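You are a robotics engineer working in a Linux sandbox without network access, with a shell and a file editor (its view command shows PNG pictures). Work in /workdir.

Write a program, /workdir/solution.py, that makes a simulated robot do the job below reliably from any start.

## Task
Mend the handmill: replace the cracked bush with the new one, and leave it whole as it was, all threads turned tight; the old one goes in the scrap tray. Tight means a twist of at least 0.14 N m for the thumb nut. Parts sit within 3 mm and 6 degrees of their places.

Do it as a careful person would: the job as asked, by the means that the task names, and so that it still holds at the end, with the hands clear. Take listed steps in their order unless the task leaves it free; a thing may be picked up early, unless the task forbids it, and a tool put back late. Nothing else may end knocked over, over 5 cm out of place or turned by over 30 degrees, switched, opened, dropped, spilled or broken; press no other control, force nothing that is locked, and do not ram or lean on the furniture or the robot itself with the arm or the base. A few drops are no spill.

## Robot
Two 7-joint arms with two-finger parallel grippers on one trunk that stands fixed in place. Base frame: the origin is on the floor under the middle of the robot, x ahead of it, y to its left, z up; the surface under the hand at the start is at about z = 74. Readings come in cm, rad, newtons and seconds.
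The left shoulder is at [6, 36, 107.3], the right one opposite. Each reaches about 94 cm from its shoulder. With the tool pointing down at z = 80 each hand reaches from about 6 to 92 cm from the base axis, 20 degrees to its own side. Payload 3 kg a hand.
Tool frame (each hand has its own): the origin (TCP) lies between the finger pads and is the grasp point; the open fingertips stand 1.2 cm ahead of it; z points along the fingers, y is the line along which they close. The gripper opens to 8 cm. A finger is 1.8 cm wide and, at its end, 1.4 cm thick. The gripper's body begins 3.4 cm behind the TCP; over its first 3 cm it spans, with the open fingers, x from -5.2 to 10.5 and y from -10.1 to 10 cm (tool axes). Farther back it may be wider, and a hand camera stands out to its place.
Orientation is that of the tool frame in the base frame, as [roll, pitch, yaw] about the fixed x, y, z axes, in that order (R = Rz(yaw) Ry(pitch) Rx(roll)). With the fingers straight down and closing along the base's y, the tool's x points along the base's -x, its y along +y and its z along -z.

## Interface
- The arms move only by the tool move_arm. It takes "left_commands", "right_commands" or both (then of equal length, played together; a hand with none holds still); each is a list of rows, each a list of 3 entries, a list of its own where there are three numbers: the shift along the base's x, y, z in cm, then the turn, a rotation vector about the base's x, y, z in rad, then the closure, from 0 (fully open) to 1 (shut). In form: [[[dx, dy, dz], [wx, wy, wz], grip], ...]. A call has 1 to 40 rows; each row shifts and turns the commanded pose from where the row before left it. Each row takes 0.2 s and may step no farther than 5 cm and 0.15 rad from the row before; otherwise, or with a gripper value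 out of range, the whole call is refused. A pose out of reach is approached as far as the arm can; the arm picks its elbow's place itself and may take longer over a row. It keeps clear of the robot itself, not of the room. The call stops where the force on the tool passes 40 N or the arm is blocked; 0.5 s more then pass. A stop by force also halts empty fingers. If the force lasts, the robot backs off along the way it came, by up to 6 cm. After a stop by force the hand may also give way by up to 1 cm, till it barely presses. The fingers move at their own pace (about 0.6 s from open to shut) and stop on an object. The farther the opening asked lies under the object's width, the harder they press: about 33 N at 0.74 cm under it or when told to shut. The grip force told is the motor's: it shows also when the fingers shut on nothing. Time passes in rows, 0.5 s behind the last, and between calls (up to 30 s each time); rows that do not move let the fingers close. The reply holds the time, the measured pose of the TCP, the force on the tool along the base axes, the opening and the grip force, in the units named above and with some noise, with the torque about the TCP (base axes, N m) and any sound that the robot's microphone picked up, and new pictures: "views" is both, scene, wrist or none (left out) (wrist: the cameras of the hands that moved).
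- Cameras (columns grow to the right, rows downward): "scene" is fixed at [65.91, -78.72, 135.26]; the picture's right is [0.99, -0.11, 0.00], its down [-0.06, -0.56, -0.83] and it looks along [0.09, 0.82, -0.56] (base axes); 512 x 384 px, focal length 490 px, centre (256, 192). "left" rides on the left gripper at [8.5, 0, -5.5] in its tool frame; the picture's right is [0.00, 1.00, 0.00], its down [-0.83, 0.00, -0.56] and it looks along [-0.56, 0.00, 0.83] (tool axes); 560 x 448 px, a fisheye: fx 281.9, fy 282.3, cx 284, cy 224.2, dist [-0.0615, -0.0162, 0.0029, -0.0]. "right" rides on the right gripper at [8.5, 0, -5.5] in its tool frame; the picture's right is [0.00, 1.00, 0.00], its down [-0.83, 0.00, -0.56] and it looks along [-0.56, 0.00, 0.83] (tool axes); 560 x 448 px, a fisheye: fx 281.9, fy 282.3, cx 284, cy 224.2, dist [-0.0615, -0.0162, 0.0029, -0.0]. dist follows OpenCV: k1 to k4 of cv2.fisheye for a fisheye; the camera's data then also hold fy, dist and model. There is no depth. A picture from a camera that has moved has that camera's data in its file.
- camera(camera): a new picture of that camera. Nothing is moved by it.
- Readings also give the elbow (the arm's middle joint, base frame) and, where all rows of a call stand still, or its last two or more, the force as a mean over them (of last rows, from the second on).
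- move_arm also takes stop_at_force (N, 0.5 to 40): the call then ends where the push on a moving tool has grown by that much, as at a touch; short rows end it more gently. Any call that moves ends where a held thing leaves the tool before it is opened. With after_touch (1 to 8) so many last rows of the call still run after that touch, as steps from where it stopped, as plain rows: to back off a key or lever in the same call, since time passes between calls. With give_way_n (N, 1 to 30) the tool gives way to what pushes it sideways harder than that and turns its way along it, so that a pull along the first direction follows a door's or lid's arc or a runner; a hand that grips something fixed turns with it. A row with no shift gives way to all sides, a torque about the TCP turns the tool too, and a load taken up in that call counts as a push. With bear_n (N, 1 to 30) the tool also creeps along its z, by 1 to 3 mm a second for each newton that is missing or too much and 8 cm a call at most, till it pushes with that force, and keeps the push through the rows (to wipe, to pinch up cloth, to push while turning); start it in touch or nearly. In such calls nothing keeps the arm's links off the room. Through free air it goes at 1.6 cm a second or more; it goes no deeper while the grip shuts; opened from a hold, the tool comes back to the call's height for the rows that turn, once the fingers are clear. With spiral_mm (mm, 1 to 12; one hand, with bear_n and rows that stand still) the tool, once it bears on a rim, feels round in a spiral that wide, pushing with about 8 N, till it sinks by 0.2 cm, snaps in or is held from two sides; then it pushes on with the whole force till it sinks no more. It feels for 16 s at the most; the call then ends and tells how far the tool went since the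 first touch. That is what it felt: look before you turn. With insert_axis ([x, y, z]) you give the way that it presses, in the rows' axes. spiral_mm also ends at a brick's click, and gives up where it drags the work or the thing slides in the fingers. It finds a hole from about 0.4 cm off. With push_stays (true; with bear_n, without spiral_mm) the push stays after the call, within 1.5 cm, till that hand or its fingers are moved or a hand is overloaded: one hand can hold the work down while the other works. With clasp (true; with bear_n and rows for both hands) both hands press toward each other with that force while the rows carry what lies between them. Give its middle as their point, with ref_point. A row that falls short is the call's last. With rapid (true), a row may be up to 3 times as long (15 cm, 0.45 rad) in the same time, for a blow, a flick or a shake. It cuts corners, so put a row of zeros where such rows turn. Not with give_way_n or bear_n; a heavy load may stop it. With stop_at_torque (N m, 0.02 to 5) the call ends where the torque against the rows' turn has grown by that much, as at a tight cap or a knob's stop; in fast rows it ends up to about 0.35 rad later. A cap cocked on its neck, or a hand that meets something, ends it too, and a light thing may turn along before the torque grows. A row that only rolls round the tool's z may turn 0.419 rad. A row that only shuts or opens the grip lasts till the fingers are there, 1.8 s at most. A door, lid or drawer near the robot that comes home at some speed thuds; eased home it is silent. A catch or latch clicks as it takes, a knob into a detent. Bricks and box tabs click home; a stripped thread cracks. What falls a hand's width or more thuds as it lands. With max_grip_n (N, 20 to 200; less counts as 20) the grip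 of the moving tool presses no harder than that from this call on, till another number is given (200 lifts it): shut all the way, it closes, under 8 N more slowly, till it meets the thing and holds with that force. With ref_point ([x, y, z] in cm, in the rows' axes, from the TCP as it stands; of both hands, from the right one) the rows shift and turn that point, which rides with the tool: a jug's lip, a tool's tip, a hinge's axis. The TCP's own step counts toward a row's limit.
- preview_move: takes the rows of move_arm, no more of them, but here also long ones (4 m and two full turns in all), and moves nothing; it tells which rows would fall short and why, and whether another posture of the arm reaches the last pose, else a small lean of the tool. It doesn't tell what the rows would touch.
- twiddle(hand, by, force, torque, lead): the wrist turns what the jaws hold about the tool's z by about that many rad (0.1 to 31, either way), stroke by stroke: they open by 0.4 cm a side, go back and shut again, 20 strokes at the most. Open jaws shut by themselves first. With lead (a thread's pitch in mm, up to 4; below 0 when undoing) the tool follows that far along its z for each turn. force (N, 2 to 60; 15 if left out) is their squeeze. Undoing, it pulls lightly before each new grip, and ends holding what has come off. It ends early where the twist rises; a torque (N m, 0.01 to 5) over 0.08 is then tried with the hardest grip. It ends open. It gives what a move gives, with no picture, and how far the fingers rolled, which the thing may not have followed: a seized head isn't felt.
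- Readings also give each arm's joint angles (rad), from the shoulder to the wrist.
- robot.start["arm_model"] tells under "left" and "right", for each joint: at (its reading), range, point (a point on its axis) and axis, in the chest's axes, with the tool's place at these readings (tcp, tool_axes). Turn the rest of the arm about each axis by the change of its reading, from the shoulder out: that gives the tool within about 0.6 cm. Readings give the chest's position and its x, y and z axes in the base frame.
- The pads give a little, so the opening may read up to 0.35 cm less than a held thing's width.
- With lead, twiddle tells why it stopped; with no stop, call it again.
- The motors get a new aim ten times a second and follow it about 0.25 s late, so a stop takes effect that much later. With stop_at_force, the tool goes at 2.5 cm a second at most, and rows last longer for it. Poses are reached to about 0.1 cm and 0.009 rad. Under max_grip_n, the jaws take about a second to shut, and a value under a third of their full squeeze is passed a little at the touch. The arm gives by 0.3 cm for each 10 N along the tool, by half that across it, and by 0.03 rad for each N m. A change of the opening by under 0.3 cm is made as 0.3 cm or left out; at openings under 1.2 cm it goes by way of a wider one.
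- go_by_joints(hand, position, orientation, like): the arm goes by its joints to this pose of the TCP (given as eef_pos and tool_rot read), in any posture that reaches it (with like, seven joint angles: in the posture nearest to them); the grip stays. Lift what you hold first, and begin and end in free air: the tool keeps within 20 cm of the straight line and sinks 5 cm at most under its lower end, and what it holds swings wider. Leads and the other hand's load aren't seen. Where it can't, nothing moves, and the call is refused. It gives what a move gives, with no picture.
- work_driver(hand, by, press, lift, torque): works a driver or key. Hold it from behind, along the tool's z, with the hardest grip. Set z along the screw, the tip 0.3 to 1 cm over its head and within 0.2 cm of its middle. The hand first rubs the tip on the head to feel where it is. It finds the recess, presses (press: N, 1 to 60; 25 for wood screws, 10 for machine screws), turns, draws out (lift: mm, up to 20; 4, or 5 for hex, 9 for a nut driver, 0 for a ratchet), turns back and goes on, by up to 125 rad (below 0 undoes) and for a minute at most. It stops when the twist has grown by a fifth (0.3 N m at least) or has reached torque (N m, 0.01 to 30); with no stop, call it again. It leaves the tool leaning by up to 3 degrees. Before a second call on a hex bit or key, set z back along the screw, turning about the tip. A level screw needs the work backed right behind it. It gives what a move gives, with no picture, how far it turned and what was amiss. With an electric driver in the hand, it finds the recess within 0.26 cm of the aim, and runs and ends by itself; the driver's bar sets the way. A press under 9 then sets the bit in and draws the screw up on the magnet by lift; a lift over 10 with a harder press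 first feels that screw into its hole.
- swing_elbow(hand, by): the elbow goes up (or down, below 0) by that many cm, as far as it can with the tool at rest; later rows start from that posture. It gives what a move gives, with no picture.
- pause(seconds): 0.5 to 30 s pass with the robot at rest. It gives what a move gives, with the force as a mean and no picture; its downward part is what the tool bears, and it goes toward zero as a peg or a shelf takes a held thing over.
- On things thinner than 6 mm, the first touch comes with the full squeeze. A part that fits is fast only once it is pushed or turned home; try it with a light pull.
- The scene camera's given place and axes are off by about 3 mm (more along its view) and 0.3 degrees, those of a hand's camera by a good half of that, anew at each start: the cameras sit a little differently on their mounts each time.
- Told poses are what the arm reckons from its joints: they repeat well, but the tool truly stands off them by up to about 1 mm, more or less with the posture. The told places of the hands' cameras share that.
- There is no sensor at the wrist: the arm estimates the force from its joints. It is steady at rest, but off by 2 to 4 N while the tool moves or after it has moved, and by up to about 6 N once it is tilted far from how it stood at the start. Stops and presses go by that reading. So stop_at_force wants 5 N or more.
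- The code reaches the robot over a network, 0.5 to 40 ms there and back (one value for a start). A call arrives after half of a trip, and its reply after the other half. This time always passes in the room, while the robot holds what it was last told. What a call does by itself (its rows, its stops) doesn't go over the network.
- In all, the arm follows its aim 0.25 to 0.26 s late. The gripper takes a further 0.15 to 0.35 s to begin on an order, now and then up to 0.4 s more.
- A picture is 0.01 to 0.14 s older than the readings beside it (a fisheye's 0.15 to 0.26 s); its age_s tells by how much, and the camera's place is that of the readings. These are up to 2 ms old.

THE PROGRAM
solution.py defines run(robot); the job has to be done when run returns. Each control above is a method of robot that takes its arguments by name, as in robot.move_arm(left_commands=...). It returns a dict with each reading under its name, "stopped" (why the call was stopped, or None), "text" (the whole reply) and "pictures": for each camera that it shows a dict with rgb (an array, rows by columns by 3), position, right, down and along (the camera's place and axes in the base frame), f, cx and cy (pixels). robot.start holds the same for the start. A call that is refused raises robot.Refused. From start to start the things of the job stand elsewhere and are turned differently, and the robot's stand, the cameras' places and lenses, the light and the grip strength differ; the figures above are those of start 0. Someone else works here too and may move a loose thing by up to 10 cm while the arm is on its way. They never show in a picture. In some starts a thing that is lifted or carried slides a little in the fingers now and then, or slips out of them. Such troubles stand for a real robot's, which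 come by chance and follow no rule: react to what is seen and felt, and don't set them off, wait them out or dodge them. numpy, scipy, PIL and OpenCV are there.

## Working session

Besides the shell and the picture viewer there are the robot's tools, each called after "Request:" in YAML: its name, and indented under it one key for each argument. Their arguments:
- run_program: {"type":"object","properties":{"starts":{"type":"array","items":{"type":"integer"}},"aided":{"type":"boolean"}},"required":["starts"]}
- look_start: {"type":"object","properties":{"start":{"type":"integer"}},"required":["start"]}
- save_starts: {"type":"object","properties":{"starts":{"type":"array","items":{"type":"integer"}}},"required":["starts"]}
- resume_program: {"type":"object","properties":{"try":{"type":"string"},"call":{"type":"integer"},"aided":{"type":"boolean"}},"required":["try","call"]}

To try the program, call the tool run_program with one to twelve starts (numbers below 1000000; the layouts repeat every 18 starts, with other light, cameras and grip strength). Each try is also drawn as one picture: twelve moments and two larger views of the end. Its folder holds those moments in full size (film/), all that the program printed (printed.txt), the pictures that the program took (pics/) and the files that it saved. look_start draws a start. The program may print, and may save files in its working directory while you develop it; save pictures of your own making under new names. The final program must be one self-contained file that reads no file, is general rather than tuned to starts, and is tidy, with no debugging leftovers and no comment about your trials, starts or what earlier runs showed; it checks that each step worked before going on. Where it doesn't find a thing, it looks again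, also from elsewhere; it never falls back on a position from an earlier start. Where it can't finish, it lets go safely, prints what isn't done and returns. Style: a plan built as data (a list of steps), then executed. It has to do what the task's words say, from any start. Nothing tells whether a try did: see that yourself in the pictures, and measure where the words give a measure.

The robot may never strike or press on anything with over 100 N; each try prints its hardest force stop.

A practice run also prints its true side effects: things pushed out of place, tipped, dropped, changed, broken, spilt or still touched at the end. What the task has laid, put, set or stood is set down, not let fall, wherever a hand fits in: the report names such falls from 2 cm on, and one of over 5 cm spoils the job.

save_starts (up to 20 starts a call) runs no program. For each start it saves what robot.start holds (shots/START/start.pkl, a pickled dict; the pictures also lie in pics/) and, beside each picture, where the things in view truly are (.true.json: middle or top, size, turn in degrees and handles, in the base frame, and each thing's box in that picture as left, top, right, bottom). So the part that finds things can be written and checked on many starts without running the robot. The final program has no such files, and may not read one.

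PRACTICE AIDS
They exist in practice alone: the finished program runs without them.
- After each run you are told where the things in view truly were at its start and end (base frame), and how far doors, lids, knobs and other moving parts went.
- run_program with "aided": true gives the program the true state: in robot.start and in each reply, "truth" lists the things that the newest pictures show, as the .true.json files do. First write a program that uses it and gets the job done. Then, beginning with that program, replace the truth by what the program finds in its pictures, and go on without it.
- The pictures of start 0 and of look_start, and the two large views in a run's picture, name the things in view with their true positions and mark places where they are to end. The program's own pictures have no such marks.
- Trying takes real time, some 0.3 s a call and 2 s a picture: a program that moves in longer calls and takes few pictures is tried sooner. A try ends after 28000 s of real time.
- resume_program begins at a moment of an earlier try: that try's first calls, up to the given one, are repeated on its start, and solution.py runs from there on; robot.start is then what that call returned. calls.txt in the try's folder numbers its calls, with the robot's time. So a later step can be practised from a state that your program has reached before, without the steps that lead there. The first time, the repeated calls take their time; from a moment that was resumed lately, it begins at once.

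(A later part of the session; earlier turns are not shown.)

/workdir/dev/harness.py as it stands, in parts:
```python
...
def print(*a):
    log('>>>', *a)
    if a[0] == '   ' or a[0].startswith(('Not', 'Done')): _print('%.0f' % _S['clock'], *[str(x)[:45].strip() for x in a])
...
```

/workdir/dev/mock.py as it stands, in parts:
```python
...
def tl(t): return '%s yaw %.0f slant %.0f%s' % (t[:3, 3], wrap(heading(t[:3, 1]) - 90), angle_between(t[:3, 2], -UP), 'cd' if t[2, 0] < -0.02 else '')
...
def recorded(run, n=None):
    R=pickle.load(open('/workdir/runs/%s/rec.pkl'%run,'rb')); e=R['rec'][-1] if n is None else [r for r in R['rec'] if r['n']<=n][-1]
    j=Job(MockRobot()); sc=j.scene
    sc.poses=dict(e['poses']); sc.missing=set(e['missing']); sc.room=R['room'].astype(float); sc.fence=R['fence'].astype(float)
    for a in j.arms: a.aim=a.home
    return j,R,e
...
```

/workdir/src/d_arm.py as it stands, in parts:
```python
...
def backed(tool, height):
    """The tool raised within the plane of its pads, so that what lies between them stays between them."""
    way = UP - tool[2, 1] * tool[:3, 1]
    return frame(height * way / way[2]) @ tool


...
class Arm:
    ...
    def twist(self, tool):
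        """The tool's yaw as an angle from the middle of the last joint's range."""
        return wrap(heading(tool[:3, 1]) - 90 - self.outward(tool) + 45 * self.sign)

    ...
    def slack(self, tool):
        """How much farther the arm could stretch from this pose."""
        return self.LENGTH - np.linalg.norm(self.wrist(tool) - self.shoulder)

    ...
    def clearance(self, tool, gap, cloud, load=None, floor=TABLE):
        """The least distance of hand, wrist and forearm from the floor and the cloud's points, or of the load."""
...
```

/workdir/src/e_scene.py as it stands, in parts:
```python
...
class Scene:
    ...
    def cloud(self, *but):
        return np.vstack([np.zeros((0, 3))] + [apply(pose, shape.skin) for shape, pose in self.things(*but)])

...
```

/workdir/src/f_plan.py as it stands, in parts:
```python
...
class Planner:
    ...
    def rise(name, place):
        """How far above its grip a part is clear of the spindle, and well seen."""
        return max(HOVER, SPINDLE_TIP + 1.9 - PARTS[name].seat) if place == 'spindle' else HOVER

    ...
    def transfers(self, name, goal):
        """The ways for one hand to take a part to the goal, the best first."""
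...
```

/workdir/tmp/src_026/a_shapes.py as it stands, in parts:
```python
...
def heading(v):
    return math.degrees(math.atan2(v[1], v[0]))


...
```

View /workdir/runs/031_start1533/film.png

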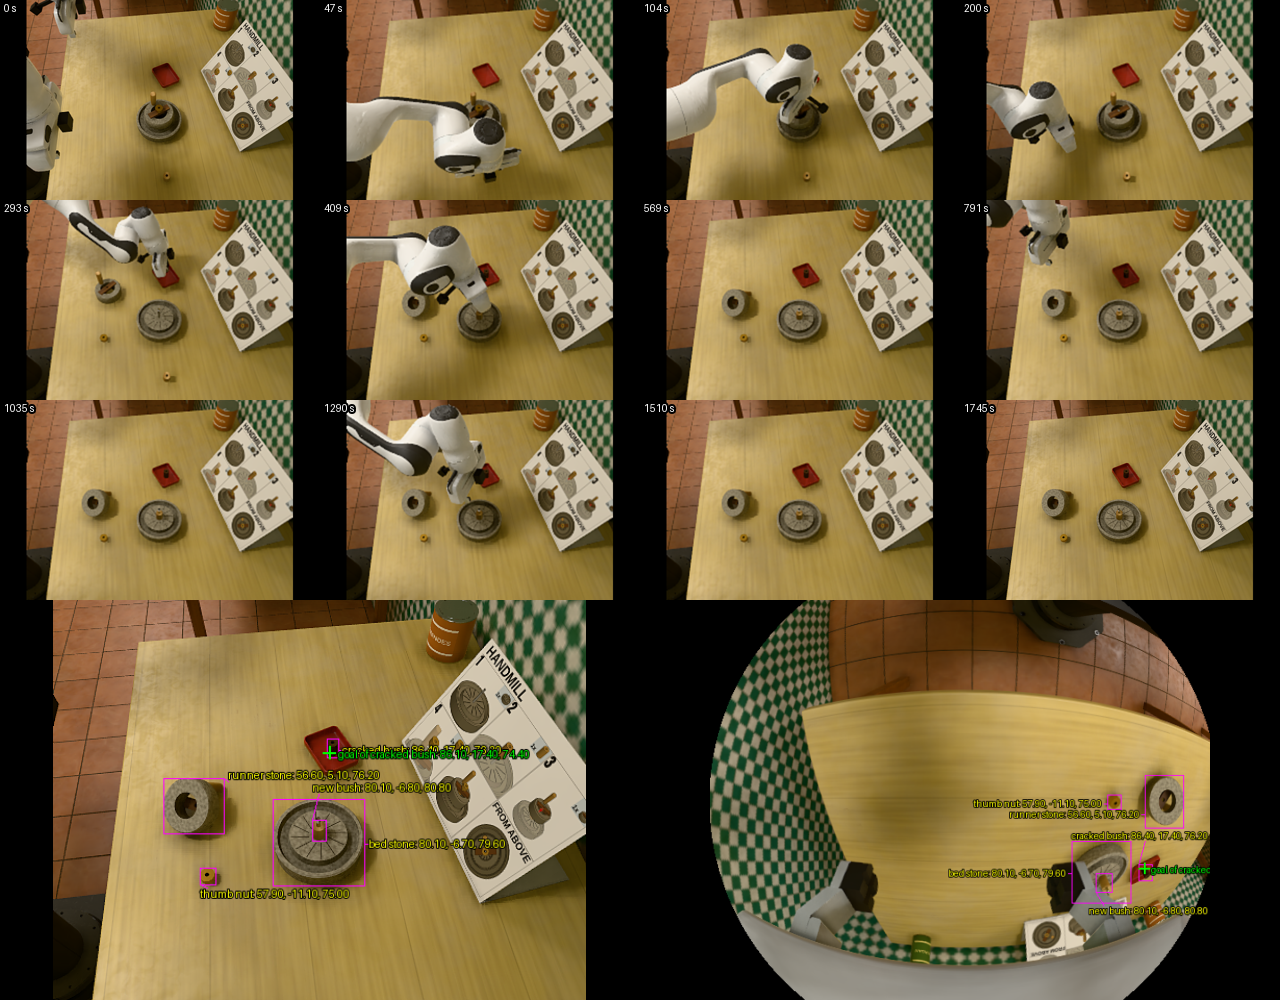

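```bash
cd /workdir && awk '$1>325 && $1<450' runs/031_start1533/log.txt | cut -c1-230 | head -90
```

```text
 326.1 #106      mv r 15  [79.94, -6.63, 90.23] F [0.3, -0.4, 0.2] Tz 0.1 gap 2.27  
 327.1 #107      mv r 2 {'views': 'wrist'} [79.94, -6.64, 90.26] F [0.6, -0.2, 0.4] Tz 0.1 gap 2.27  
 327.1 #107 measure_load new bush q0.93 inhand [-0.07 -0.04  3.17]  
 327.1 #107 measure bed q0.80  
 327.9 #108      mv r 1  [79.95, -6.64, 90.23] F [0.5, 0.1, -0.2] Tz 0.14 gap 2.27  
 329.1 #109      mv r 3 {'stop_at_force': 7} [79.95, -6.63, 88.85] F [0.8, 0.4, -1.5] Tz 0.21 gap 2.27  
 335.2 #110      mv r 28 {'stop_at_force': 7.0} [79.97, -6.62, 82.16] F [1.6, 0.6, 2.3] Tz 0.22 gap 2.27  
 336.2 #111      mv r 2 {'views': 'wrist'} [79.98, -6.62, 82.16] F [1.9, 0.9, 2.2] Tz 0.23 gap 2.27  
 336.2 #111 measure_load new bush q0.79 inhand [-0.06 -0.05  3.14]  
 337.4 #112      mv r 1  [79.98, -6.61, 81.94] F [1.2, 0.5, -0.5] Tz 0.26 gap 3.78  
 338.9 #113      mv r 5  [80.0, -6.6, 88.45] F [1.5, 0.8, -1.7] Tz 0.11 gap 3.78  
 339.9 #114      mv r 2 {'views': 'wrist'} [80.01, -6.59, 88.47] F [1.4, 1.0, -1.9] Tz 0.09 gap 3.78  
 339.9 #114 measure new bush q0.90  
 339.9 #114 >>> put the runner back
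 339.9 #115 choose ('right', '[57.17 14.29 82.2 ] yaw 41 slant 0 cost 0') (1.6s)
 339.9 #115 route right to [57.17 14.29 88.7 ] yaw 41 slant 0 top 88.7 q [0.35 1.1  0.05] 
 344.6 #116      mv r 12  [57.17, 14.22, 88.69] F [2.1, 0.1, -0.6] Tz 0.15 gap 3.78  
 345.8 #117      mv r 1  [57.17, 14.22, 88.7] F [2.1, -0.2, -0.5] Tz 0.15 gap 3.46  
 346.7 #118      mv r 2 {'views': 'wrist'} [57.17, 14.22, 88.7] F [2.1, -0.1, -0.5] Tz 0.16 gap 3.46  
 346.7 #118 measure runner q0.79  
 347.6 #119      mv r 1  [57.17, 14.22, 88.7] F [2.3, 0.1, -0.5] Tz 0.16 gap 3.46  
 348.5 #120      mv r 2  [57.17, 14.23, 86.73] F [2.0, 0.3, -1.9] Tz 0.11 gap 3.46  
 351.1 #121      mv r 10 {'stop_at_force': 10} [57.12, 14.26, 82.18] F [2.8, 0.4, -0.6] Tz 0.22 gap 3.46  
 351.8 #122      mv r 1  [57.12, 14.25, 82.19] F [2.5, 0.1, -0.7] Tz 0.22 gap 3.46  
 352.6 #123      mv r 1  [57.24, 14.33, 82.17] F [2.2, 1.2, -0.9] Tz 0.27 gap 3.46  
 353.3 #124      mv r 1  [57.25, 14.33, 82.19] F [2.2, 0.8, -0.9] Tz 0.27 gap 3.46  
 354.4 #125      mv r 1  [57.21, 14.32, 82.2] F [3.0, 2.3, -1.7] Tz 0.2 gap 2.08  
 354.4 #126 choose ('right', '[78.48 -2.72 87.2 ] yaw 23 slant 0 cost 0') 
 354.4 #126 put_down runner spindle [80.08 -6.6  79.  ] lean 0
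 354.4 #126 route right to [78.48 -2.72 95.3 ] yaw 23 slant 0 top 95.7 q [0.65 0.84 0.15] 
 356.4 #127      mv r 17  [63.14, 9.57, 88.16] F [2.9, 0.4, -3.0] Tz 0.02 gap 0.0 stopped in row 6 (right hand): the held thing left the tool; the commanded pose is now the measured  
 356.4 #127 >>>     the runner slipped out of the fingers
 356.4 #127 route right to [ 65.55   6.15 101.  ] yaw 35 slant 0 top 101.0 q [0.57 0.78 0.14] 
 359.1 #128      mv r 9  [65.56, 6.16, 100.97] F [2.1, 2.7, -1.4] Tz 0.1 gap 0.0  
 360.4 #129      mv r 1  [65.56, 6.17, 100.97] F [2.3, 2.7, -1.3] Tz 0.1 gap 8.0  
 361.4 #130      mv r 2 {'views': 'wrist'} [65.56, 6.17, 100.97] F [2.3, 2.6, -1.4] Tz 0.1 gap 8.0  
 361.4 #130 route right to [ 65.55   6.15 101.  ] yaw -175 slant 0 top 101.0 q [0.52 0.64 0.14] 
 367.3 #131      mv r 25  [65.54, 6.11, 100.99] F [1.1, 0.2, -0.7] Tz 0.05 gap 8.0  
 368.3 #132      mv r 2 {'views': 'wrist'} [65.54, 6.12, 101.0] F [1.2, 0.6, -0.4] Tz 0.05 gap 8.0  
 368.3 #132 spots runner [[62.0, 8.0, 79.0], [88.0, 18.0, 79.0], [80.0, 7.0, 79.0], [78.0, 14.0, 79.0]] (2.0s)
 368.3 #132 route right to [ 62.    7.5 101.8] yaw 38 slant 0 top 101.8 q [0.23 0.71 0.56] 
 376.5 #133      mv r 24  [61.97, 7.49, 101.82] F [1.1, 0.9, -1.9] Tz 0.1 gap 8.0  
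 377.4 #134      mv r 2 {'views': 'wrist'} [61.97, 7.49, 101.81] F [0.9, 1.2, -2.0] Tz 0.1 gap 8.0  
 377.4 #134 route right to [ 67.51   5.25 101.02] yaw 158 slant 15 camdown top 101.8 q [0.53 0.56 0.18] 
 382.7 #135      mv r 21  [67.48, 5.22, 101.0] F [1.8, 0.9, -3.4] Tz 0.13 gap 8.0  
 383.6 #136      mv r 2 {'views': 'wrist'} [67.48, 5.22, 101.02] F [1.6, 0.7, -3.4] Tz 0.13 gap 8.0  
 383.6 #136 spots runner [[62.0, 8.0, 79.0], [88.0, 18.0, 79.0], [84.0, 8.0, 79.0], [79.0, 11.0, 79.0], [78.0, 15.0, 79.0], [60.0, -20.0, 79.0], [72.0, -14.0, 79.0]] (2.0s)
 383.6 #136 turn_runner q0.85  (1.1s)
 383.6 #136 identify runner at [62.   7.5 78.8] q0.85  (1.3s)
 383.6 #137 choose ('right', '[60.54 11.99 82.2 ] yaw 32 slant 0 cost 0') (1.6s)
 383.6 #137 route right to [60.54 11.99 88.7 ] yaw 32 slant 0 top 101.0 q [0.26 0.91 0.53] 
 393.4 #138      mv r 21  [60.57, 11.99, 88.7] F [1.1, 0.5, -1.9] Tz 0.21 gap 8.0  
 394.6 #139      mv r 1  [60.57, 11.98, 88.71] F [1.1, 1.0, -1.9] Tz 0.22 gap 3.52  
 395.5 #140      mv r 2 {'views': 'wrist'} [60.56, 11.98, 88.71] F [1.0, 0.8, -1.7] Tz 0.21 gap 3.52  
 395.5 #140 measure runner q0.76  
 396.4 #141      mv r 1  [60.44, 11.9, 88.68] F [1.5, 1.3, -1.4] Tz 0.16 gap 3.52  
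 397.3 #142      mv r 2  [60.44, 11.91, 86.73] F [0.6, -0.9, -1.4] Tz 0.02 gap 3.52  
 399.9 #143      mv r 10 {'stop_at_force': 10} [60.46, 11.91, 82.26] F [1.2, 1.7, -1.4] Tz 0.05 gap 3.52  
 401.0 #144      mv r 1  [60.47, 11.91, 82.25] F [1.6, 1.5, -1.6] Tz 0.07 gap 2.08  
 401.0 #145 choose ('right', '[78.43 -2.74 87.25] yaw 23 slant 0 cost 0') 
 401.0 #145 put_down runner spindle [80.08 -6.6  79.  ] lean 0
 401.0 #145 route right to [78.43 -2.74 95.35] yaw 23 slant 0 top 95.6 q [0.65 0.86 0.09] 
 404.7 #146      mv r 15  [78.43, -2.81, 95.42] F [1.9, 1.1, 0.5] Tz 0.06 gap 0.0 stopped in row 15 (right hand): the held thing left the tool; the commanded pose is now the measured 
 404.7 #146 >>>     the runner slipped out of the fingers
 404.7 #146 route right to [78.17 -7.42 96.73] yaw 22 slant 15 camdown top 96.7 q [0.41 1.06 0.04] 
 406.6 #147      mv r 6  [78.21, -7.4, 96.73] F [0.4, 1.5, 0.0] Tz 0.05 gap 0.0  
 408.1 #148      mv r 1  [78.21, -7.38, 96.7] F [0.3, 1.3, 0.0] Tz 0.05 gap 7.97  
 409.1 #149      mv r 2 {'views': 'wrist'} [78.21, -7.38, 96.7] F [0.4, 1.7, -0.4] Tz 0.05 gap 7.97  
 409.1 #149 route right to [78.47 -5.38 96.73] yaw -38 slant 15 camdown top 96.7 q [0.35 0.69 0.03] 
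 412.1 #150      mv r 12  [78.42, -5.36, 96.74] F [1.0, -2.8, -1.9] Tz 0.33 gap 7.97  
 413.0 #151      mv r 2 {'views': 'wrist'} [78.42, -5.37, 96.75] F [0.8, -2.7, -2.0] Tz 0.33 gap 7.97  
 413.0 #151 spots runner [[89.0, 18.0, 79.0], [98.0, -2.0, 79.0], [64.0, 2.0, 79.0], [74.0, -16.0, 79.0]] (1.7s)
 413.0 #151 route right to [ 40. -44. 108.] yaw 0 slant 0 top 108.0 q [ 0.61  0.84 -0.26] 
 419.1 #152      mv r 18  [39.99, -43.95, 107.96] F [0.9, 0.7, -0.3] Tz 0.2 gap 7.97  
 419.1 #152 route left to [ 83.19  18.8  101.02] yaw -13 slant 15 camdown top 108.0 q [ 0.02 -0.65 -0.23] 
 423.1 #153      mv l 17  [83.09, 18.8, 100.95] F [-0.6, -2.4, 1.5] Tz -0.07 gap 3.81  
 424.2 #154      mv l 1  [83.08, 18.83, 100.91] F [0.0, -2.1, 1.5] Tz -0.1 gap 8.0  
 425.2 #155      mv l 2 {'views': 'wrist'} [83.08, 18.83, 100.91] F [0.1, -2.1, 1.4] Tz -0.1 gap 8.0  
 425.2 #155 route left to [85.55 28.47 98.72] yaw -73 slant 30 camdown top 101.0 q [ 0.25  0.7  -0.04] 
 428.4 #156      mv l 13  [85.49, 28.59, 98.68] F [-2.4, -1.6, 1.2] Tz -0.22 gap 8.0  
 429.4 #157      mv l 2 {'views': 'wrist'} [85.49, 28.58, 98.67] F [-2.4, -1.7, 1.0] Tz -0.23 gap 8.0  
 429.4 #157 spots runner [[86.0, 18.0, 79.0], [90.0, 14.0, 79.0], [60.0, 6.0, 79.0], [64.0, 14.0, 79.0], [87.0, 2.0, 79.0], [82.0, 26.0, 79.0]] (1.7s)
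 429.4 #157 turn_runner q0.25  
 429.4 #157 identify runner at [86.  18.5 78.8] q0.25  (1.1s)
 429.4 #157 route left to [87.39  1.94 98.72] yaw -23 slant 30 camdown top 98.7 q [-0.24  0.87  0.38] 
 435.1 #158      mv l 11  [87.29, 2.02, 98.64] F [-0.9, -0.5, 0.9] Tz -0.09 gap 8.0  
 436.0 #159      mv l 2 {'views': 'wrist'} [87.29, 2.02, 98.62] F [-1.1, -0.4, 1.0] Tz -0.08 gap 8.0  
 436.0 #159 route left to [ 40.  44. 108.] yaw 0 slant 0 top 108.0 q [ 0.42  1.01 -0.04] 
 440.9 #160      mv l 21  [39.96, 44.0, 107.92] F [-0.5, -2.2, 0.8] Tz -0.04 gap 8.0  
 440.9 #160 route right to [87.19 -6.43 98.72] yaw -160 slant 30 top 108.0 q [ 0.3  -0.71 -0.47] 
```

```bash
cd /workdir && grep -E "turn_runner|measure runner|measure_load runner|>>>|put_down runner" runs/031_start526/log.txt | cut -c1-200 | head -70
```

```text
   0.0 #0 >>> find the mill, the tray and the new bush
  36.9 #12 turn_runner q0.77  (1.3s)
  53.5 #16 >>> unscrew the thumb nut
  66.7 #20 measure runner q0.82  
 195.3 #37 >>> lay the thumb nut aside
 207.7 #46 >>> lift off the runner
 240.6 #58 measure runner q0.83  
 248.1 #64 put_down runner table [56.  7. 74.] lean 0
 252.9 #66 measure_load runner q0.75 inhand [ 1.59 -4.    8.13]  
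 261.2 #72 measure runner q0.81  
 261.2 #72 >>> put the cracked bush in the scrap tray
 291.7 #93 >>> put the new bush on the spindle
 328.0 #114 >>> put the runner back
 340.6 #119 measure runner q0.79  
 346.5 #124 put_down runner middle [54. 11. 74.] lean 0
 349.5 #126 measure_load runner q0.77 inhand [ 1.63 -4.02  8.19]  
 358.1 #132 measure runner q0.82  
 363.1 #135 measure runner q0.82  
 369.6 #141 put_down runner middle [54. 13. 74.] lean 0
 372.3 #143 measure_load runner q0.75 inhand [ 1.56 -4.04  8.19]  
 381.1 #149 measure runner q0.82  
 385.5 #152 measure runner q0.83  
 391.3 #157 put_down runner middle [54. 15. 74.] lean 0
 394.0 #159 measure_load runner q0.75 inhand [ 1.54 -4.08  8.17]  
 402.3 #165 measure runner q0.82  
 407.3 #168 measure runner q0.81  
 415.4 #176 put_down runner middle [54. 15. 74.] lean 0
 418.1 #178 measure_load runner q0.74 inhand [ 1.5  -4.06  8.2 ]  
 426.4 #184 measure runner q0.82  
 430.8 #187 measure runner q0.81  
 438.8 #195 put_down runner middle [54. 15. 74.] lean 0
 441.5 #197 measure_load runner q0.74 inhand [ 1.65 -4.05  8.15]  
 450.1 #203 measure runner q0.81  
 454.8 #206 measure runner q0.81  
 461.2 #212 put_down runner spindle [75.2  -1.61 79.  ] lean 0
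 467.0 #214 measure_load runner q0.76 inhand [ 1.5  -4.04  8.24]  
 474.5 #218 measure_load runner q0.76 inhand [ 1.48 -3.98  8.26]  
 478.9 #221 measure runner q0.83  
 478.9 #221 >>>     the runner does not stay where it is put
 478.9 #221 >>> put the thumb nut back and turn it tight
 525.5 #248 measure runner q0.83  
 691.9 #301 >>> take the hands away
 697.9 #303 >>> Done: the handmill is mended.
```

```bash
cd /workdir && grep -E "turn_runner|measure runner|measure_load runner|>>>|put_down|measure_bed" runs/031_start1528/log.txt | cut -c1-200 | head -70; cat dev/mock.py
```

```text
   0.0 #0 >>> find the mill, the tray and the new bush
  38.4 #12 measure_bed right [ 0.19 -0.06 -0.06  0.05  0.1   0.03] 3 views  (2.7s)
  38.4 #12 turn_runner q0.75  (1.2s)
  59.0 #16 >>> unscrew the thumb nut
  72.1 #20 measure runner q0.80  
 201.8 #37 >>> lay the thumb nut aside
 201.8 #38 put_down thumb nut table [ 62. -21.  74.] lean 0
 215.4 #46 >>> lift off the runner
 222.4 #50 measure runner q0.81  
 232.2 #59 put_down runner table [52. -5. 74.] lean 0
 237.5 #61 measure_load runner q0.74 inhand [ 0.55 -4.22  8.26]  
 245.9 #67 measure runner q0.77  
 245.9 #67 >>> put the cracked bush in the scrap tray
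 261.7 #77 put_down cracked bush tray [64.62 15.94 74.4 ] lean 0
 275.4 #85 >>> put the new bush on the spindle
 293.4 #98 put_down new bush spindle [76.52 -3.93 79.  ] lean 0
 317.3 #108 >>> put the runner back
 325.6 #112 measure runner q0.77  
 331.8 #118 put_down runner spindle [76.53 -3.86 79.  ] lean 0
 337.5 #120 measure_load runner q0.75 inhand [ 0.46 -4.09  8.43]  
 347.4 #126 measure_load runner q0.70 inhand [ 0.5  -4.03  8.43]  
 351.8 #129 measure runner q0.79  
 351.8 #129 >>> put the thumb nut back and turn it tight
 369.7 #142 put_down thumb nut spindle [76.56 -3.91 84.7 ] lean 0
 423.5 #191 measure runner q0.79  
 587.8 #242 >>> take the hands away
 594.1 #244 >>> Done: the handmill is mended.
exec(open('/workdir/dev/lib.py').read())
import time, os
class MockRobot:
    Refused=RuntimeError
    def __init__(s):
        s.start={}
        for h,p in (('left',[66.93,14.31,109.22]),('right',[48.67,-31,106.94])):
            s.start[h+'_eef_pos']=p; s.start[h+'_tool_rot']=[-3.1416,0,-3.1416]; s.start[h+'_finger_gap']=8.0; s.start[h+'_joint angles']=[0]*7
    def preview_move(s,**k): return {'text':'every row is in reach'}
def tl(t): return '%s yaw %.0f slant %.0f%s' % (t[:3, 3], wrap(heading(t[:3, 1]) - 90), angle_between(t[:3, 2], -UP), 'cd' if t[2, 0] < -0.02 else '')
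def scene_of(s):
    f='/workdir/tmp/scene%d.pkl'%s
    if not os.path.exists(f):
        L=log11(s); T=L[7]['truth']|L[1]['truth']|L[0]['truth']; vs=[mkview(e) for e in L[:2]]
        sc=Scene()
        sc.poses.update(bed=frame(tpose(T,'bed stone')[:3,3]),tray=tpose(T,'scrap tray')); sc.put('cracked bush',sc.on_axis(PLATEAU)); sc.put('thumb nut',sc.on_axis(NUT_SEAT))
        sc.runner_yaw=T['runner stone']['yaw']
        sc.put('runner',sc.on_axis(PLATEAU,sc.runner_yaw)); sc.put('new bush',tpose(T,'new bush')); sc.chart_table(vs)
        pickle.dump(sc.__dict__,open(f,'wb'))
    sc=Scene(); sc.__dict__.update(pickle.load(open(f,'rb'))); return sc
def job_of(s):
    j=Job(MockRobot()); j.scene=j.planner.scene=scene_of(s)
    for a in j.arms: a.aim=a.home
    return j
def timed(f,*a):
    t=time.time(); r=f(*a); return r,time.time()-t
def carry(j,name,goal):
    sc,pl=j.scene,j.planner
    for _ in range(4):
        if j.is_at(name,goal): return True
        slant=lean(sc.poses[name]); stages=[goal,'middle','table']
        if goal=='spindle' and slant>35: stages=['table']
        t0=time.time()
        stage,grip=next(((st,g.choice) for st in stages if (g:=next(pl.transfers(name,st),None))),(None,None))
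        if grip is None: print('   NO GRIP',name,goal,'%.1fs'%(time.time()-t0)); return False
        t1=time.time()
        a=grip.arm
        if 'spindle' in (stage, sc.place_of(name)): a.distrust=0.0
        for o in j.arms:
            if o is not a: o.aim=o.home
        r1=pl.route(a,raised(grip.tool,HOVER)); a.aim=grip.tool
        sc.put(name,grip.pose); src=sc.place_of(name)
        load=grip.load(name); sc.poses.pop(name)
        if src=='spindle': a.aim=raised(a.aim,SPINDLE_TIP+0.5-PARTS[name].seat-PARTS[name].mouth)
        end=next(pl.placings(load,stage,a.aim[:3,3])).choice
        r2=pl.route(a,raised(end@inverse(load.pose),pl.rise(name,stage) if stage=='spindle' else 4),load)
        a.aim=raised(end@inverse(load.pose),HOVER); ln=lean(end); target=end
        target=settled(name,target)
        sc.put(name,target)
        print('   %s->%s %s %s | end %s lean %.0f %s rows %d %d top %.0f  t %.1f+%.1f'%(name,stage,a.side,tl(grip.tool),end[:2,3],ln,tl(a.aim).split(']')[1],len(r1),len(r2),max(p[2,3] for p in r2),t1-t0,time.time()-t1))
def recorded(run, n=None):
    R=pickle.load(open('/workdir/runs/%s/rec.pkl'%run,'rb')); e=R['rec'][-1] if n is None else [r for r in R['rec'] if r['n']<=n][-1]
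    j=Job(MockRobot()); sc=j.scene
    sc.poses=dict(e['poses']); sc.missing=set(e['missing']); sc.room=R['room'].astype(float); sc.fence=R['fence'].astype(float)
    for a in j.arms: a.aim=a.home
    return j,R,e
def recview(run,e):
    R=pickle.load(open('/workdir/runs/%s/rec.pkl'%run,'rb'))['rec']
    k=[r['n'] for r in R].index(e['n'])
    f=sorted((p for p in glob.glob('/workdir/runs/%s/pics/*.png'%run) if not os.path.basename(p).startswith('000')), key=lambda p:int(os.path.basename(p).split('_')[0]))
    p=f[k]; d=json.load(open(p[:-4]+'.json'))
    assert np.linalg.norm(np.array(d['position'])-apply(e['tool'],CAMERA))<0.9, (p,k)
    return View(loadpic(p),e['mount'].copy(),Thing(hand_shape(round(e['gap'],1),False),e['tool']))
```

```bash
cd /workdir && awk '($1>205 && $1<262) || ($1>=328 && $1<465)' runs/031_start526/log.txt | grep -vE " mv [lr] " | cut -c1-250 | head -100
```

```text
 207.7 #46 measure thumb nut q0.87  
 207.7 #46 >>> lift off the runner
 207.7 #46 route right to [ 40. -44. 108.] yaw 0 slant 0 top 108.0 q [0.19 0.44 0.15] 
 213.1 #48 choose ('left', '[78.95  0.42 87.2 ] yaw -48 slant 4 camdown cost 37') (1.5s)
 213.1 #48 route left to [75.21 -1.5  94.5 ] yaw -28 slant 0 top 108.0 q [-0.   -0.65 -0.21] 
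 218.5 #50 route left to [75.21 -1.5  94.5 ] yaw -118 slant 0 top 94.5 q [0.44 0.98 0.11] 
 223.4 #52 route left to [75.21 -1.5  94.5 ] yaw 62 slant 0 top 94.5 q [0.33 0.99 0.33] 
 230.9 #54 measure_bed left [-0.09 -0.11  0.23  0.03 -0.01  0.01] 3 views  (2.2s)
 230.9 #55 choose ('left', '[78.89  0.39 87.2 ] yaw -48 slant 4 camdown cost 29') (1.7s)
 230.9 #55 route left to [78.89  0.39 93.7 ] yaw -48 slant 4 camdown top 94.5 q [ 0.56  0.97 -0.12] 
 240.6 #58 measure new bush q0.82  
 240.6 #58 measure bed q0.77  
 240.6 #58 measure runner q0.83  
 248.1 #64 choose ('left', '[59.02  9.94 82.15] yaw -30 slant 4 camdown cost 22') 
 248.1 #64 put_down runner table [56.  7. 74.] lean 0
 248.1 #64 route left to [59.02  9.94 86.15] yaw -30 slant 4 camdown top 95.4 q [0.38 1.1  0.14] 
 252.9 #66 measure_load runner q0.75 inhand [ 1.59 -4.    8.13]  
 252.9 #66 measure tray q1.00  
 261.2 #72 measure runner q0.81  
 261.2 #72 >>> put the cracked bush in the scrap tray
 261.2 #73 choose ('left', '[75.17 -1.49 82.2 ] yaw -30 slant 0 cost 0') (1.7s)
 261.2 #73 route left to [75.17 -1.49 88.7 ] yaw -30 slant 0 top 88.7 q [0.34 0.36 0.12] 
 328.0 #114 measure new bush q0.89  
 328.0 #114 >>> put the runner back
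 328.0 #114 route right to [ 40. -44. 108.] yaw 0 slant 0 top 108.0 q [0.38 0.95 0.14] 
 334.9 #116 choose ('left', '[58.97  9.96 82.2 ] yaw -31 slant 4 camdown cost 8') (2.6s)
 334.9 #116 route left to [58.97  9.96 88.7 ] yaw -31 slant 4 camdown top 108.0 q [-0.06 -0.65 -0.15] 
 340.6 #119 measure tray q1.00  
 340.6 #119 measure runner q0.79  
 346.5 #123 choose None 
 346.5 #124 choose ('left', '[56.87 14.07 82.19] yaw -28 slant 4 camdown cost 11') 
 346.5 #124 put_down runner middle [54. 11. 74.] lean 0
 346.5 #124 route left to [56.87 14.07 86.19] yaw -28 slant 4 camdown top 86.2 q [0.33 0.5  0.12] 
 349.5 #126 measure_load runner q0.77 inhand [ 1.63 -4.02  8.19]  
 349.5 #126 measure tray q1.00  
 358.1 #132 measure runner q0.82  
 358.1 #133 choose ('left', '[56.9  14.04 82.2 ] yaw -28 slant 4 camdown cost 8') (2.5s)
 358.1 #133 route left to [56.9  14.04 88.7 ] yaw -28 slant 4 camdown top 88.7 q [0.27 0.28 0.13] 
 363.1 #135 measure tray q1.00  
 363.1 #135 measure runner q0.82  
 369.6 #140 choose None 
 369.6 #141 choose ('left', '[56.72 16.19 82.21] yaw -26 slant 4 camdown cost 10') 
 369.6 #141 put_down runner middle [54. 13. 74.] lean 0
 369.6 #141 route left to [56.72 16.19 86.21] yaw -26 slant 4 camdown top 86.2 q [0.29 0.43 0.11] 
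 372.3 #143 measure_load runner q0.75 inhand [ 1.56 -4.04  8.19]  
 372.3 #143 measure tray q1.00  
 381.1 #149 measure runner q0.82  
 381.1 #150 choose ('left', '[56.7  16.14 82.2 ] yaw -26 slant 4 camdown cost 8') (1.8s)
 381.1 #150 route left to [56.7  16.14 88.7 ] yaw -26 slant 4 camdown top 88.7 q [0.26 0.26 0.12] 
 385.5 #152 measure tray q1.00  
 385.5 #152 measure runner q0.83  
 391.3 #156 choose None 
 391.3 #157 choose ('left', '[56.62 18.28 82.24] yaw -24 slant 4 camdown cost 10') 
 391.3 #157 put_down runner middle [54. 15. 74.] lean 0
 391.3 #157 route left to [56.62 18.28 86.24] yaw -24 slant 4 camdown top 86.2 q [0.27 0.41 0.09] 
 394.0 #159 measure_load runner q0.75 inhand [ 1.54 -4.08  8.17]  
 394.0 #159 measure tray q1.00  
 402.3 #165 measure runner q0.82  
 402.3 #166 choose ('left', '[56.69 18.26 82.2 ] yaw -24 slant 4 camdown cost 8') (2.4s)
 402.3 #166 route left to [56.69 18.26 88.7 ] yaw -24 slant 4 camdown top 88.8 q [0.23 0.24 0.1 ] 
 407.3 #168 measure tray q1.00  
 407.3 #168 measure runner q0.81  
 415.4 #175 choose None 
 415.4 #176 choose ('left', '[56.63 18.27 82.22] yaw -24 slant 4 camdown cost 11') 
 415.4 #176 put_down runner middle [54. 15. 74.] lean 0
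 415.4 #176 route left to [56.63 18.27 86.22] yaw -24 slant 4 camdown top 86.2 q [0.24 0.39 0.08] 
 418.1 #178 measure_load runner q0.74 inhand [ 1.5  -4.06  8.2 ]  
 418.1 #178 measure tray q1.00  
 426.4 #184 measure runner q0.82  
 426.4 #185 choose ('left', '[56.52 18.29 82.2 ] yaw -24 slant 4 camdown cost 8') (1.8s)
 426.4 #185 route left to [56.52 18.29 88.7 ] yaw -24 slant 4 camdown top 88.8 q [0.22 0.23 0.11] 
 430.8 #187 measure tray q1.00  
 430.8 #187 measure runner q0.81  
 438.8 #194 choose None 
 438.8 #195 choose ('left', '[56.69 18.25 82.17] yaw -24 slant 4 camdown cost 11') 
 438.8 #195 put_down runner middle [54. 15. 74.] lean 0
 438.8 #195 route left to [56.69 18.25 86.17] yaw -24 slant 4 camdown top 86.2 q [0.24 0.39 0.09] 
 441.5 #197 measure_load runner q0.74 inhand [ 1.65 -4.05  8.15]  
 441.5 #197 measure tray q1.00  
 450.1 #203 measure runner q0.81  
 450.1 #204 choose ('left', '[56.71 18.22 82.2 ] yaw -25 slant 4 camdown cost 8') (2.1s)
 450.1 #204 route left to [56.71 18.22 88.7 ] yaw -25 slant 4 camdown top 88.7 q [0.22 0.24 0.12] 
 454.8 #206 measure tray q1.00  
 454.8 #206 measure runner q0.81  
 461.2 #212 choose ('left', '[78.95  0.29 87.21] yaw -48 slant 4 camdown cost 0') 
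 461.2 #212 put_down runner spindle [75.2  -1.61 79.  ] lean 0
 461.2 #212 route left to [78.95  0.29 95.31] yaw -48 slant 4 camdown top 95.7 q [0.23 0.39 0.1 ] 
```

```bash
cd /workdir && cat > tmp/t526.py <<'EOF'
exec(open('/workdir/dev/mock.py').read())
j,R,e=recorded('031_start526',132)
sc,pl=j.scene,j.planner
sc.runner_yaw=heading([r for r in R['rec'] if r['n']==20][0]['poses']['runner'][:3,0])
for a in j.arms: a.distrust=0
for k,w in enumerate(pl.transfers('runner','spindle')):
    tool=w.poses[-1]; a=w.arm; cloud=sc.cloud('runner')
    print(a.side,'%.0f'%w.cost,tl(w.choice.tool),'->',tl(tool),'slack %.2f up %.2f twist %.0f'%(a.slack(tool),a.slack(backed(tool,pl.rise('runner','spindle'))),a.twist(tool)),
      [round(a.clearance(backed(tool,h),3.5,cloud),2) for h in (0,1.5,3.5)])
EOF
python3 tmp/t526.py; cat dev/lib.py | head -30; cat tmp/sweep.py
```

```text
left 8 [56.84 14.09 82.2 ] yaw -28 slant 4cd -> [78.95  0.29 87.2 ] yaw -48 slant 4cd slack 0.80 up 0.34 twist 23 [np.float64(0.94), np.float64(2.32), np.float64(4.28)]
left 11 [56.84 14.09 82.2 ] yaw -13 slant 4cd -> [78.95  0.29 87.2 ] yaw -33 slant 4cd slack 0.89 up 0.44 twist 38 [np.float64(1.23), np.float64(2.45), np.float64(4.35)]
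left 12 [56.84 14.09 82.2 ] yaw -43 slant 8cd -> [78.95  0.29 87.2 ] yaw -63 slant 8cd slack 1.71 up 1.31 twist 8 [np.float64(1.02), np.float64(2.35), np.float64(4.28)]
left 14 [56.84 14.09 82.2 ] yaw -28 slant 8cd -> [78.95  0.29 87.2 ] yaw -48 slant 8cd slack 2.07 up 1.69 twist 23 [np.float64(0.92), np.float64(2.27), np.float64(4.23)]
left 14 [56.84 14.09 82.2 ] yaw 167 slant 4 -> [78.95  0.29 87.2 ] yaw 147 slant 4 slack 0.89 up 0.44 twist -142 [np.float64(1.23), np.float64(2.45), np.float64(4.35)]
left 15 [56.84 14.09 82.2 ] yaw -58 slant 8cd -> [78.95  0.29 87.2 ] yaw -78 slant 8cd slack 1.19 up 0.77 twist -7 [np.float64(1.07), np.float64(2.45), np.float64(4.4)]
left 17 [56.84 14.09 82.2 ] yaw -13 slant 8cd -> [78.95  0.29 87.2 ] yaw -33 slant 8cd slack 2.25 up 1.88 twist 38 [np.float64(1.28), np.float64(2.44), np.float64(4.32)]
left 17 [56.84 14.09 82.2 ] yaw -43 slant 12cd -> [78.95  0.29 87.2 ] yaw -63 slant 12cd slack 2.75 up 2.43 twist 8 [np.float64(0.99), np.float64(2.3), np.float64(4.22)]
left 18 [56.84 14.09 82.2 ] yaw 167 slant 8 -> [78.95  0.29 87.2 ] yaw 147 slant 8 slack 2.25 up 1.88 twist -142 [np.float64(1.28), np.float64(2.44), np.float64(4.32)]
left 20 [56.84 14.09 82.2 ] yaw -28 slant 12cd -> [78.95  0.29 87.2 ] yaw -48 slant 12cd slack 3.28 up 2.98 twist 23 [np.float64(0.9), np.float64(2.23), np.float64(4.19)]
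import glob, pickle, sys, json
for f in sorted(glob.glob('/workdir/src/*.py')): exec(compile(open(f).read(), f, 'exec'))
def save(path, im): cv2.imwrite(path, np.ascontiguousarray(np.clip(im,0,255).astype(np.uint8)[:,:,::-1]))
def loadpic(path):
    p = json.load(open(path[:-4] + '.json')); p['rgb'] = cv2.imread(path)[:, :, ::-1].copy(); return p
def overlay(view, things, size=400, others=(), raw=None, pad=1.25, half=None):
    pts = [view.project(apply(t.pose, outline(t.shape, t.pose, view, [o for o in list(things)+list(others) if o is not t])[0])) for t in things]
    allp = np.vstack(pts)
    if not len(allp): allp = view.project(things[0].pose[:3,3][None])
    c = (allp.min(0)+allp.max(0))/2; h = half or max(20,(allp.max(0)-allp.min(0)).max()/2*pad); k = size/(2*h)
    M = np.array([[k,0,size/2-k*c[0]],[0,k,size/2-k*c[1]]])
    im = cv2.warpAffine(view.rgb if raw is None else raw, M, (size,size), flags=cv2.INTER_CUBIC)
    im = (255*(np.clip(im,0,255)/255.)**0.7).astype(np.uint8)
    for p,col in zip(pts,[(0,255,255),(255,0,255),(0,0,255),(0,255,0)]):
        for u in p: cv2.circle(im, tuple(np.round((M[:,:2]@u+M[:,2])*16).astype(int)), 18, col, -1, cv2.LINE_AA, 4)
    return im
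def label(im, s):
    im=np.ascontiguousarray(im); cv2.putText(im,s,(3,14),0,0.45,(0,0,0),3); cv2.putText(im,s,(3,14),0,0.45,(255,255,255),1); return im
def sheet(path, ims, cols):
    ims=list(ims)
    while len(ims)%cols: ims.append(np.zeros_like(ims[0]))
    save(path, np.vstack([np.hstack(ims[i:i+cols]) for i in range(0,len(ims),cols)]))
def log11(s): return pickle.load(open('/workdir/runs/011_start%d/log.pkl'%s,'rb'))
S11=[18,19,20,21,23,24,27,28,32,33,34,35]
np.set_printoptions(precision=2, suppress=True, linewidth=200)
def mkview(e, m=None):
    return View(e['pic'], m, Thing(hand_shape(e['gap'], False), frame(e['pos'], e['rot'])))
def tpose(T, name):
    t=T[name]; c=np.array(t['centre'],float); c[2]=t['foot_top_z'][0]
    return frame(c, turn(UP*t['yaw']))
exec(open('/workdir/dev/layouts.py').read())
what=sys.argv[1]
SEQ=[('thumb nut','table'),('runner','table'),('cracked bush','tray'),('new bush','spindle'),('runner','spindle'),('thumb nut','spindle')]
k=SEQ.index((what,'spindle'))
for s in map(int,sys.argv[2:]):
    j0=layout(s); txt=''
    for n,g in SEQ[:k]:
        r,o=quiet(j0,n,g); txt+=o
        if not r: print(s,'BASE FAIL',n,g,o)
    P=j0.scene.poses; print(s,'bush',LAY[s][2],'nut',P['thumb nut'][:2,3],'runner',P['runner'][:2,3],flush=True)
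    for rad,a in [(0,0)]+[(r,a+(22 if r==6 else 0)) for r in (6,10) for a in range(0,360,45)]:
        j=copy.deepcopy(j0); sc=j.scene; p=frame(rad*towards(a))@P[what]; c=p[:3,3]; R=SHAPES[what].solids[0].half[0]
        if sc.room[cell_of(c)]<R+1 or any(sh.distance(apply(inverse(at),[c+UP]))[0]<R+0.5 for sh,at in [Thing(TRAY_BULK if t.shape is TRAY else t.shape,t.pose) for t in sc.things(what)]): continue
        sc.put(what,p); r,o=quiet(j,what,'spindle'); note=''
        if not r and what!='runner' and 'runner' not in sc.stack() and sc.hindrance(what,sc.poses['runner'][:3,3])>2:
            isat=j.is_at; once=[1]
            j.is_at=lambda n,g: (once.pop() and False) if once else isat(n,g)
            quiet(j,'runner','table'); note='repark %s'%sc.poses['runner'][:2,3]; r,o=quiet(j,what,'spindle')
        if not r or note or o.count('->')>1:
            print('    ',c[:2],'OK' if r else 'FAIL','d %.1f'%min(level_distance(c,sh) for sh in SHOULDERS.values()),'bed %.1f room %.1f'%(level_distance(c,P['bed'][:3,3]),sc.room[cell_of(c)]),note,o.count('->'),flush=True)
```

```bash
cd /workdir && for r in 016 017 018 019 020 021 022 023 024 025 026 027 028 029 030 031; do n=$(ls -d runs/${r}_* 2>/dev/null | wc -l); s=$(cat runs/${r}_*/printed.txt 2>/dev/null | grep -c "runner slipped"); a=$(cat runs/${r}_*/printed.txt 2>/dev/null | grep -c "slipped"); f=$(grep -l "Not done" runs/${r}_*/printed.txt 2>/dev/null | sed 's#runs/##; s#/printed.txt##' | tr '\n' ' '); echo "$r tries $n runner-slips $s all-slips $a notdone: $f"; done; grep -H "runner slipped" runs/*/printed.txt | cut -c1-90
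```

```text
016 tries 12 runner-slips 0 all-slips 1 notdone: 016_start124 
017 tries 12 runner-slips 0 all-slips 2 notdone: 017_start116 017_start118 
018 tries 12 runner-slips 0 all-slips 3 notdone: 018_start207 
019 tries 12 runner-slips 0 all-slips 0 notdone: 
020 tries 12 runner-slips 4 all-slips 39 notdone: 020_start311 020_start314 020_start317 
021 tries 12 runner-slips 4 all-slips 33 notdone: 021_start321 021_start322 021_start324 021_start325 
022 tries 12 runner-slips 0 all-slips 1 notdone: 
023 tries 1 runner-slips 0 all-slips 0 notdone: 
024 tries 1 runner-slips 0 all-slips 0 notdone: 
025 tries 1 runner-slips 0 all-slips 0 notdone: 
026 tries 12 runner-slips 1 all-slips 2 notdone: 026_start412 
027 tries 1 runner-slips 0 all-slips 0 notdone: 
028 tries 12 runner-slips 1 all-slips 2 notdone: 
029 tries 1 runner-slips 0 all-slips 0 notdone: 
030 tries 12 runner-slips 1 all-slips 3 notdone: 
031 tries 12 runner-slips 2 all-slips 3 notdone: 031_start1533 
runs/013_start19/printed.txt:224     the runner slipped out of the fingers
runs/014_start36/printed.txt:511  the runner slipped out of the fingers
runs/014_start38/printed.txt:230  the runner slipped out of the fingers
runs/014_start40/printed.txt:245  the runner slipped out of the fingers
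runs/014_start44/printed.txt:293  the runner slipped out of the fingers
runs/014_start47/printed.txt:243  the runner slipped out of the fingers
runs/014_start51/printed.txt:295  the runner slipped out of the fingers
runs/015_start37/printed.txt:464  the runner slipped out of the fingers
runs/015_start43/printed.txt:727  the runner slipped out of the fingers
runs/015_start43/printed.txt:771  the runner slipped out of the fingers
runs/015_start47/printed.txt:243  the runner slipped out of the fingers
runs/015_start47/printed.txt:297  the runner slipped out of the fingers
runs/015_start51/printed.txt:291  the runner slipped out of the fingers
runs/015_start60/printed.txt:444  the runner slipped out of the fingers
runs/015_start63/printed.txt:222  the runner slipped out of the fingers
runs/015_start64/printed.txt:654  the runner slipped out of the fingers
runs/015_start68/printed.txt:312  the runner slipped out of the fingers
runs/015_start68/printed.txt:359  the runner slipped out of the fingers
runs/020_start316/printed.txt:454  the runner slipped out of the fingers
runs/020_start316/printed.txt:618  the runner slipped out of the fingers
runs/020_start319/printed.txt:538  the runner slipped out of the fingers
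runs/020_start320/printed.txt:459  the runner slipped out of the fingers
runs/021_start320/printed.txt:386  the runner slipped out of the fingers
runs/021_start321/printed.txt:291  the runner slipped out of the fingers
runs/021_start325/printed.txt:394  the runner slipped out of the fingers
runs/021_start329/printed.txt:227  the runner slipped out of the fingers
runs/026_start420/printed.txt:    the runner slipped out of the fingers
runs/028_start466/printed.txt:214  the runner slipped out of the fingers
runs/030_start520/printed.txt:327  the runner slipped out of the fingers
runs/031_start1533/printed.txt:356  the runner slipped out of the fingers
runs/031_start1533/printed.txt:405  the runner slipped out of the fingers
```

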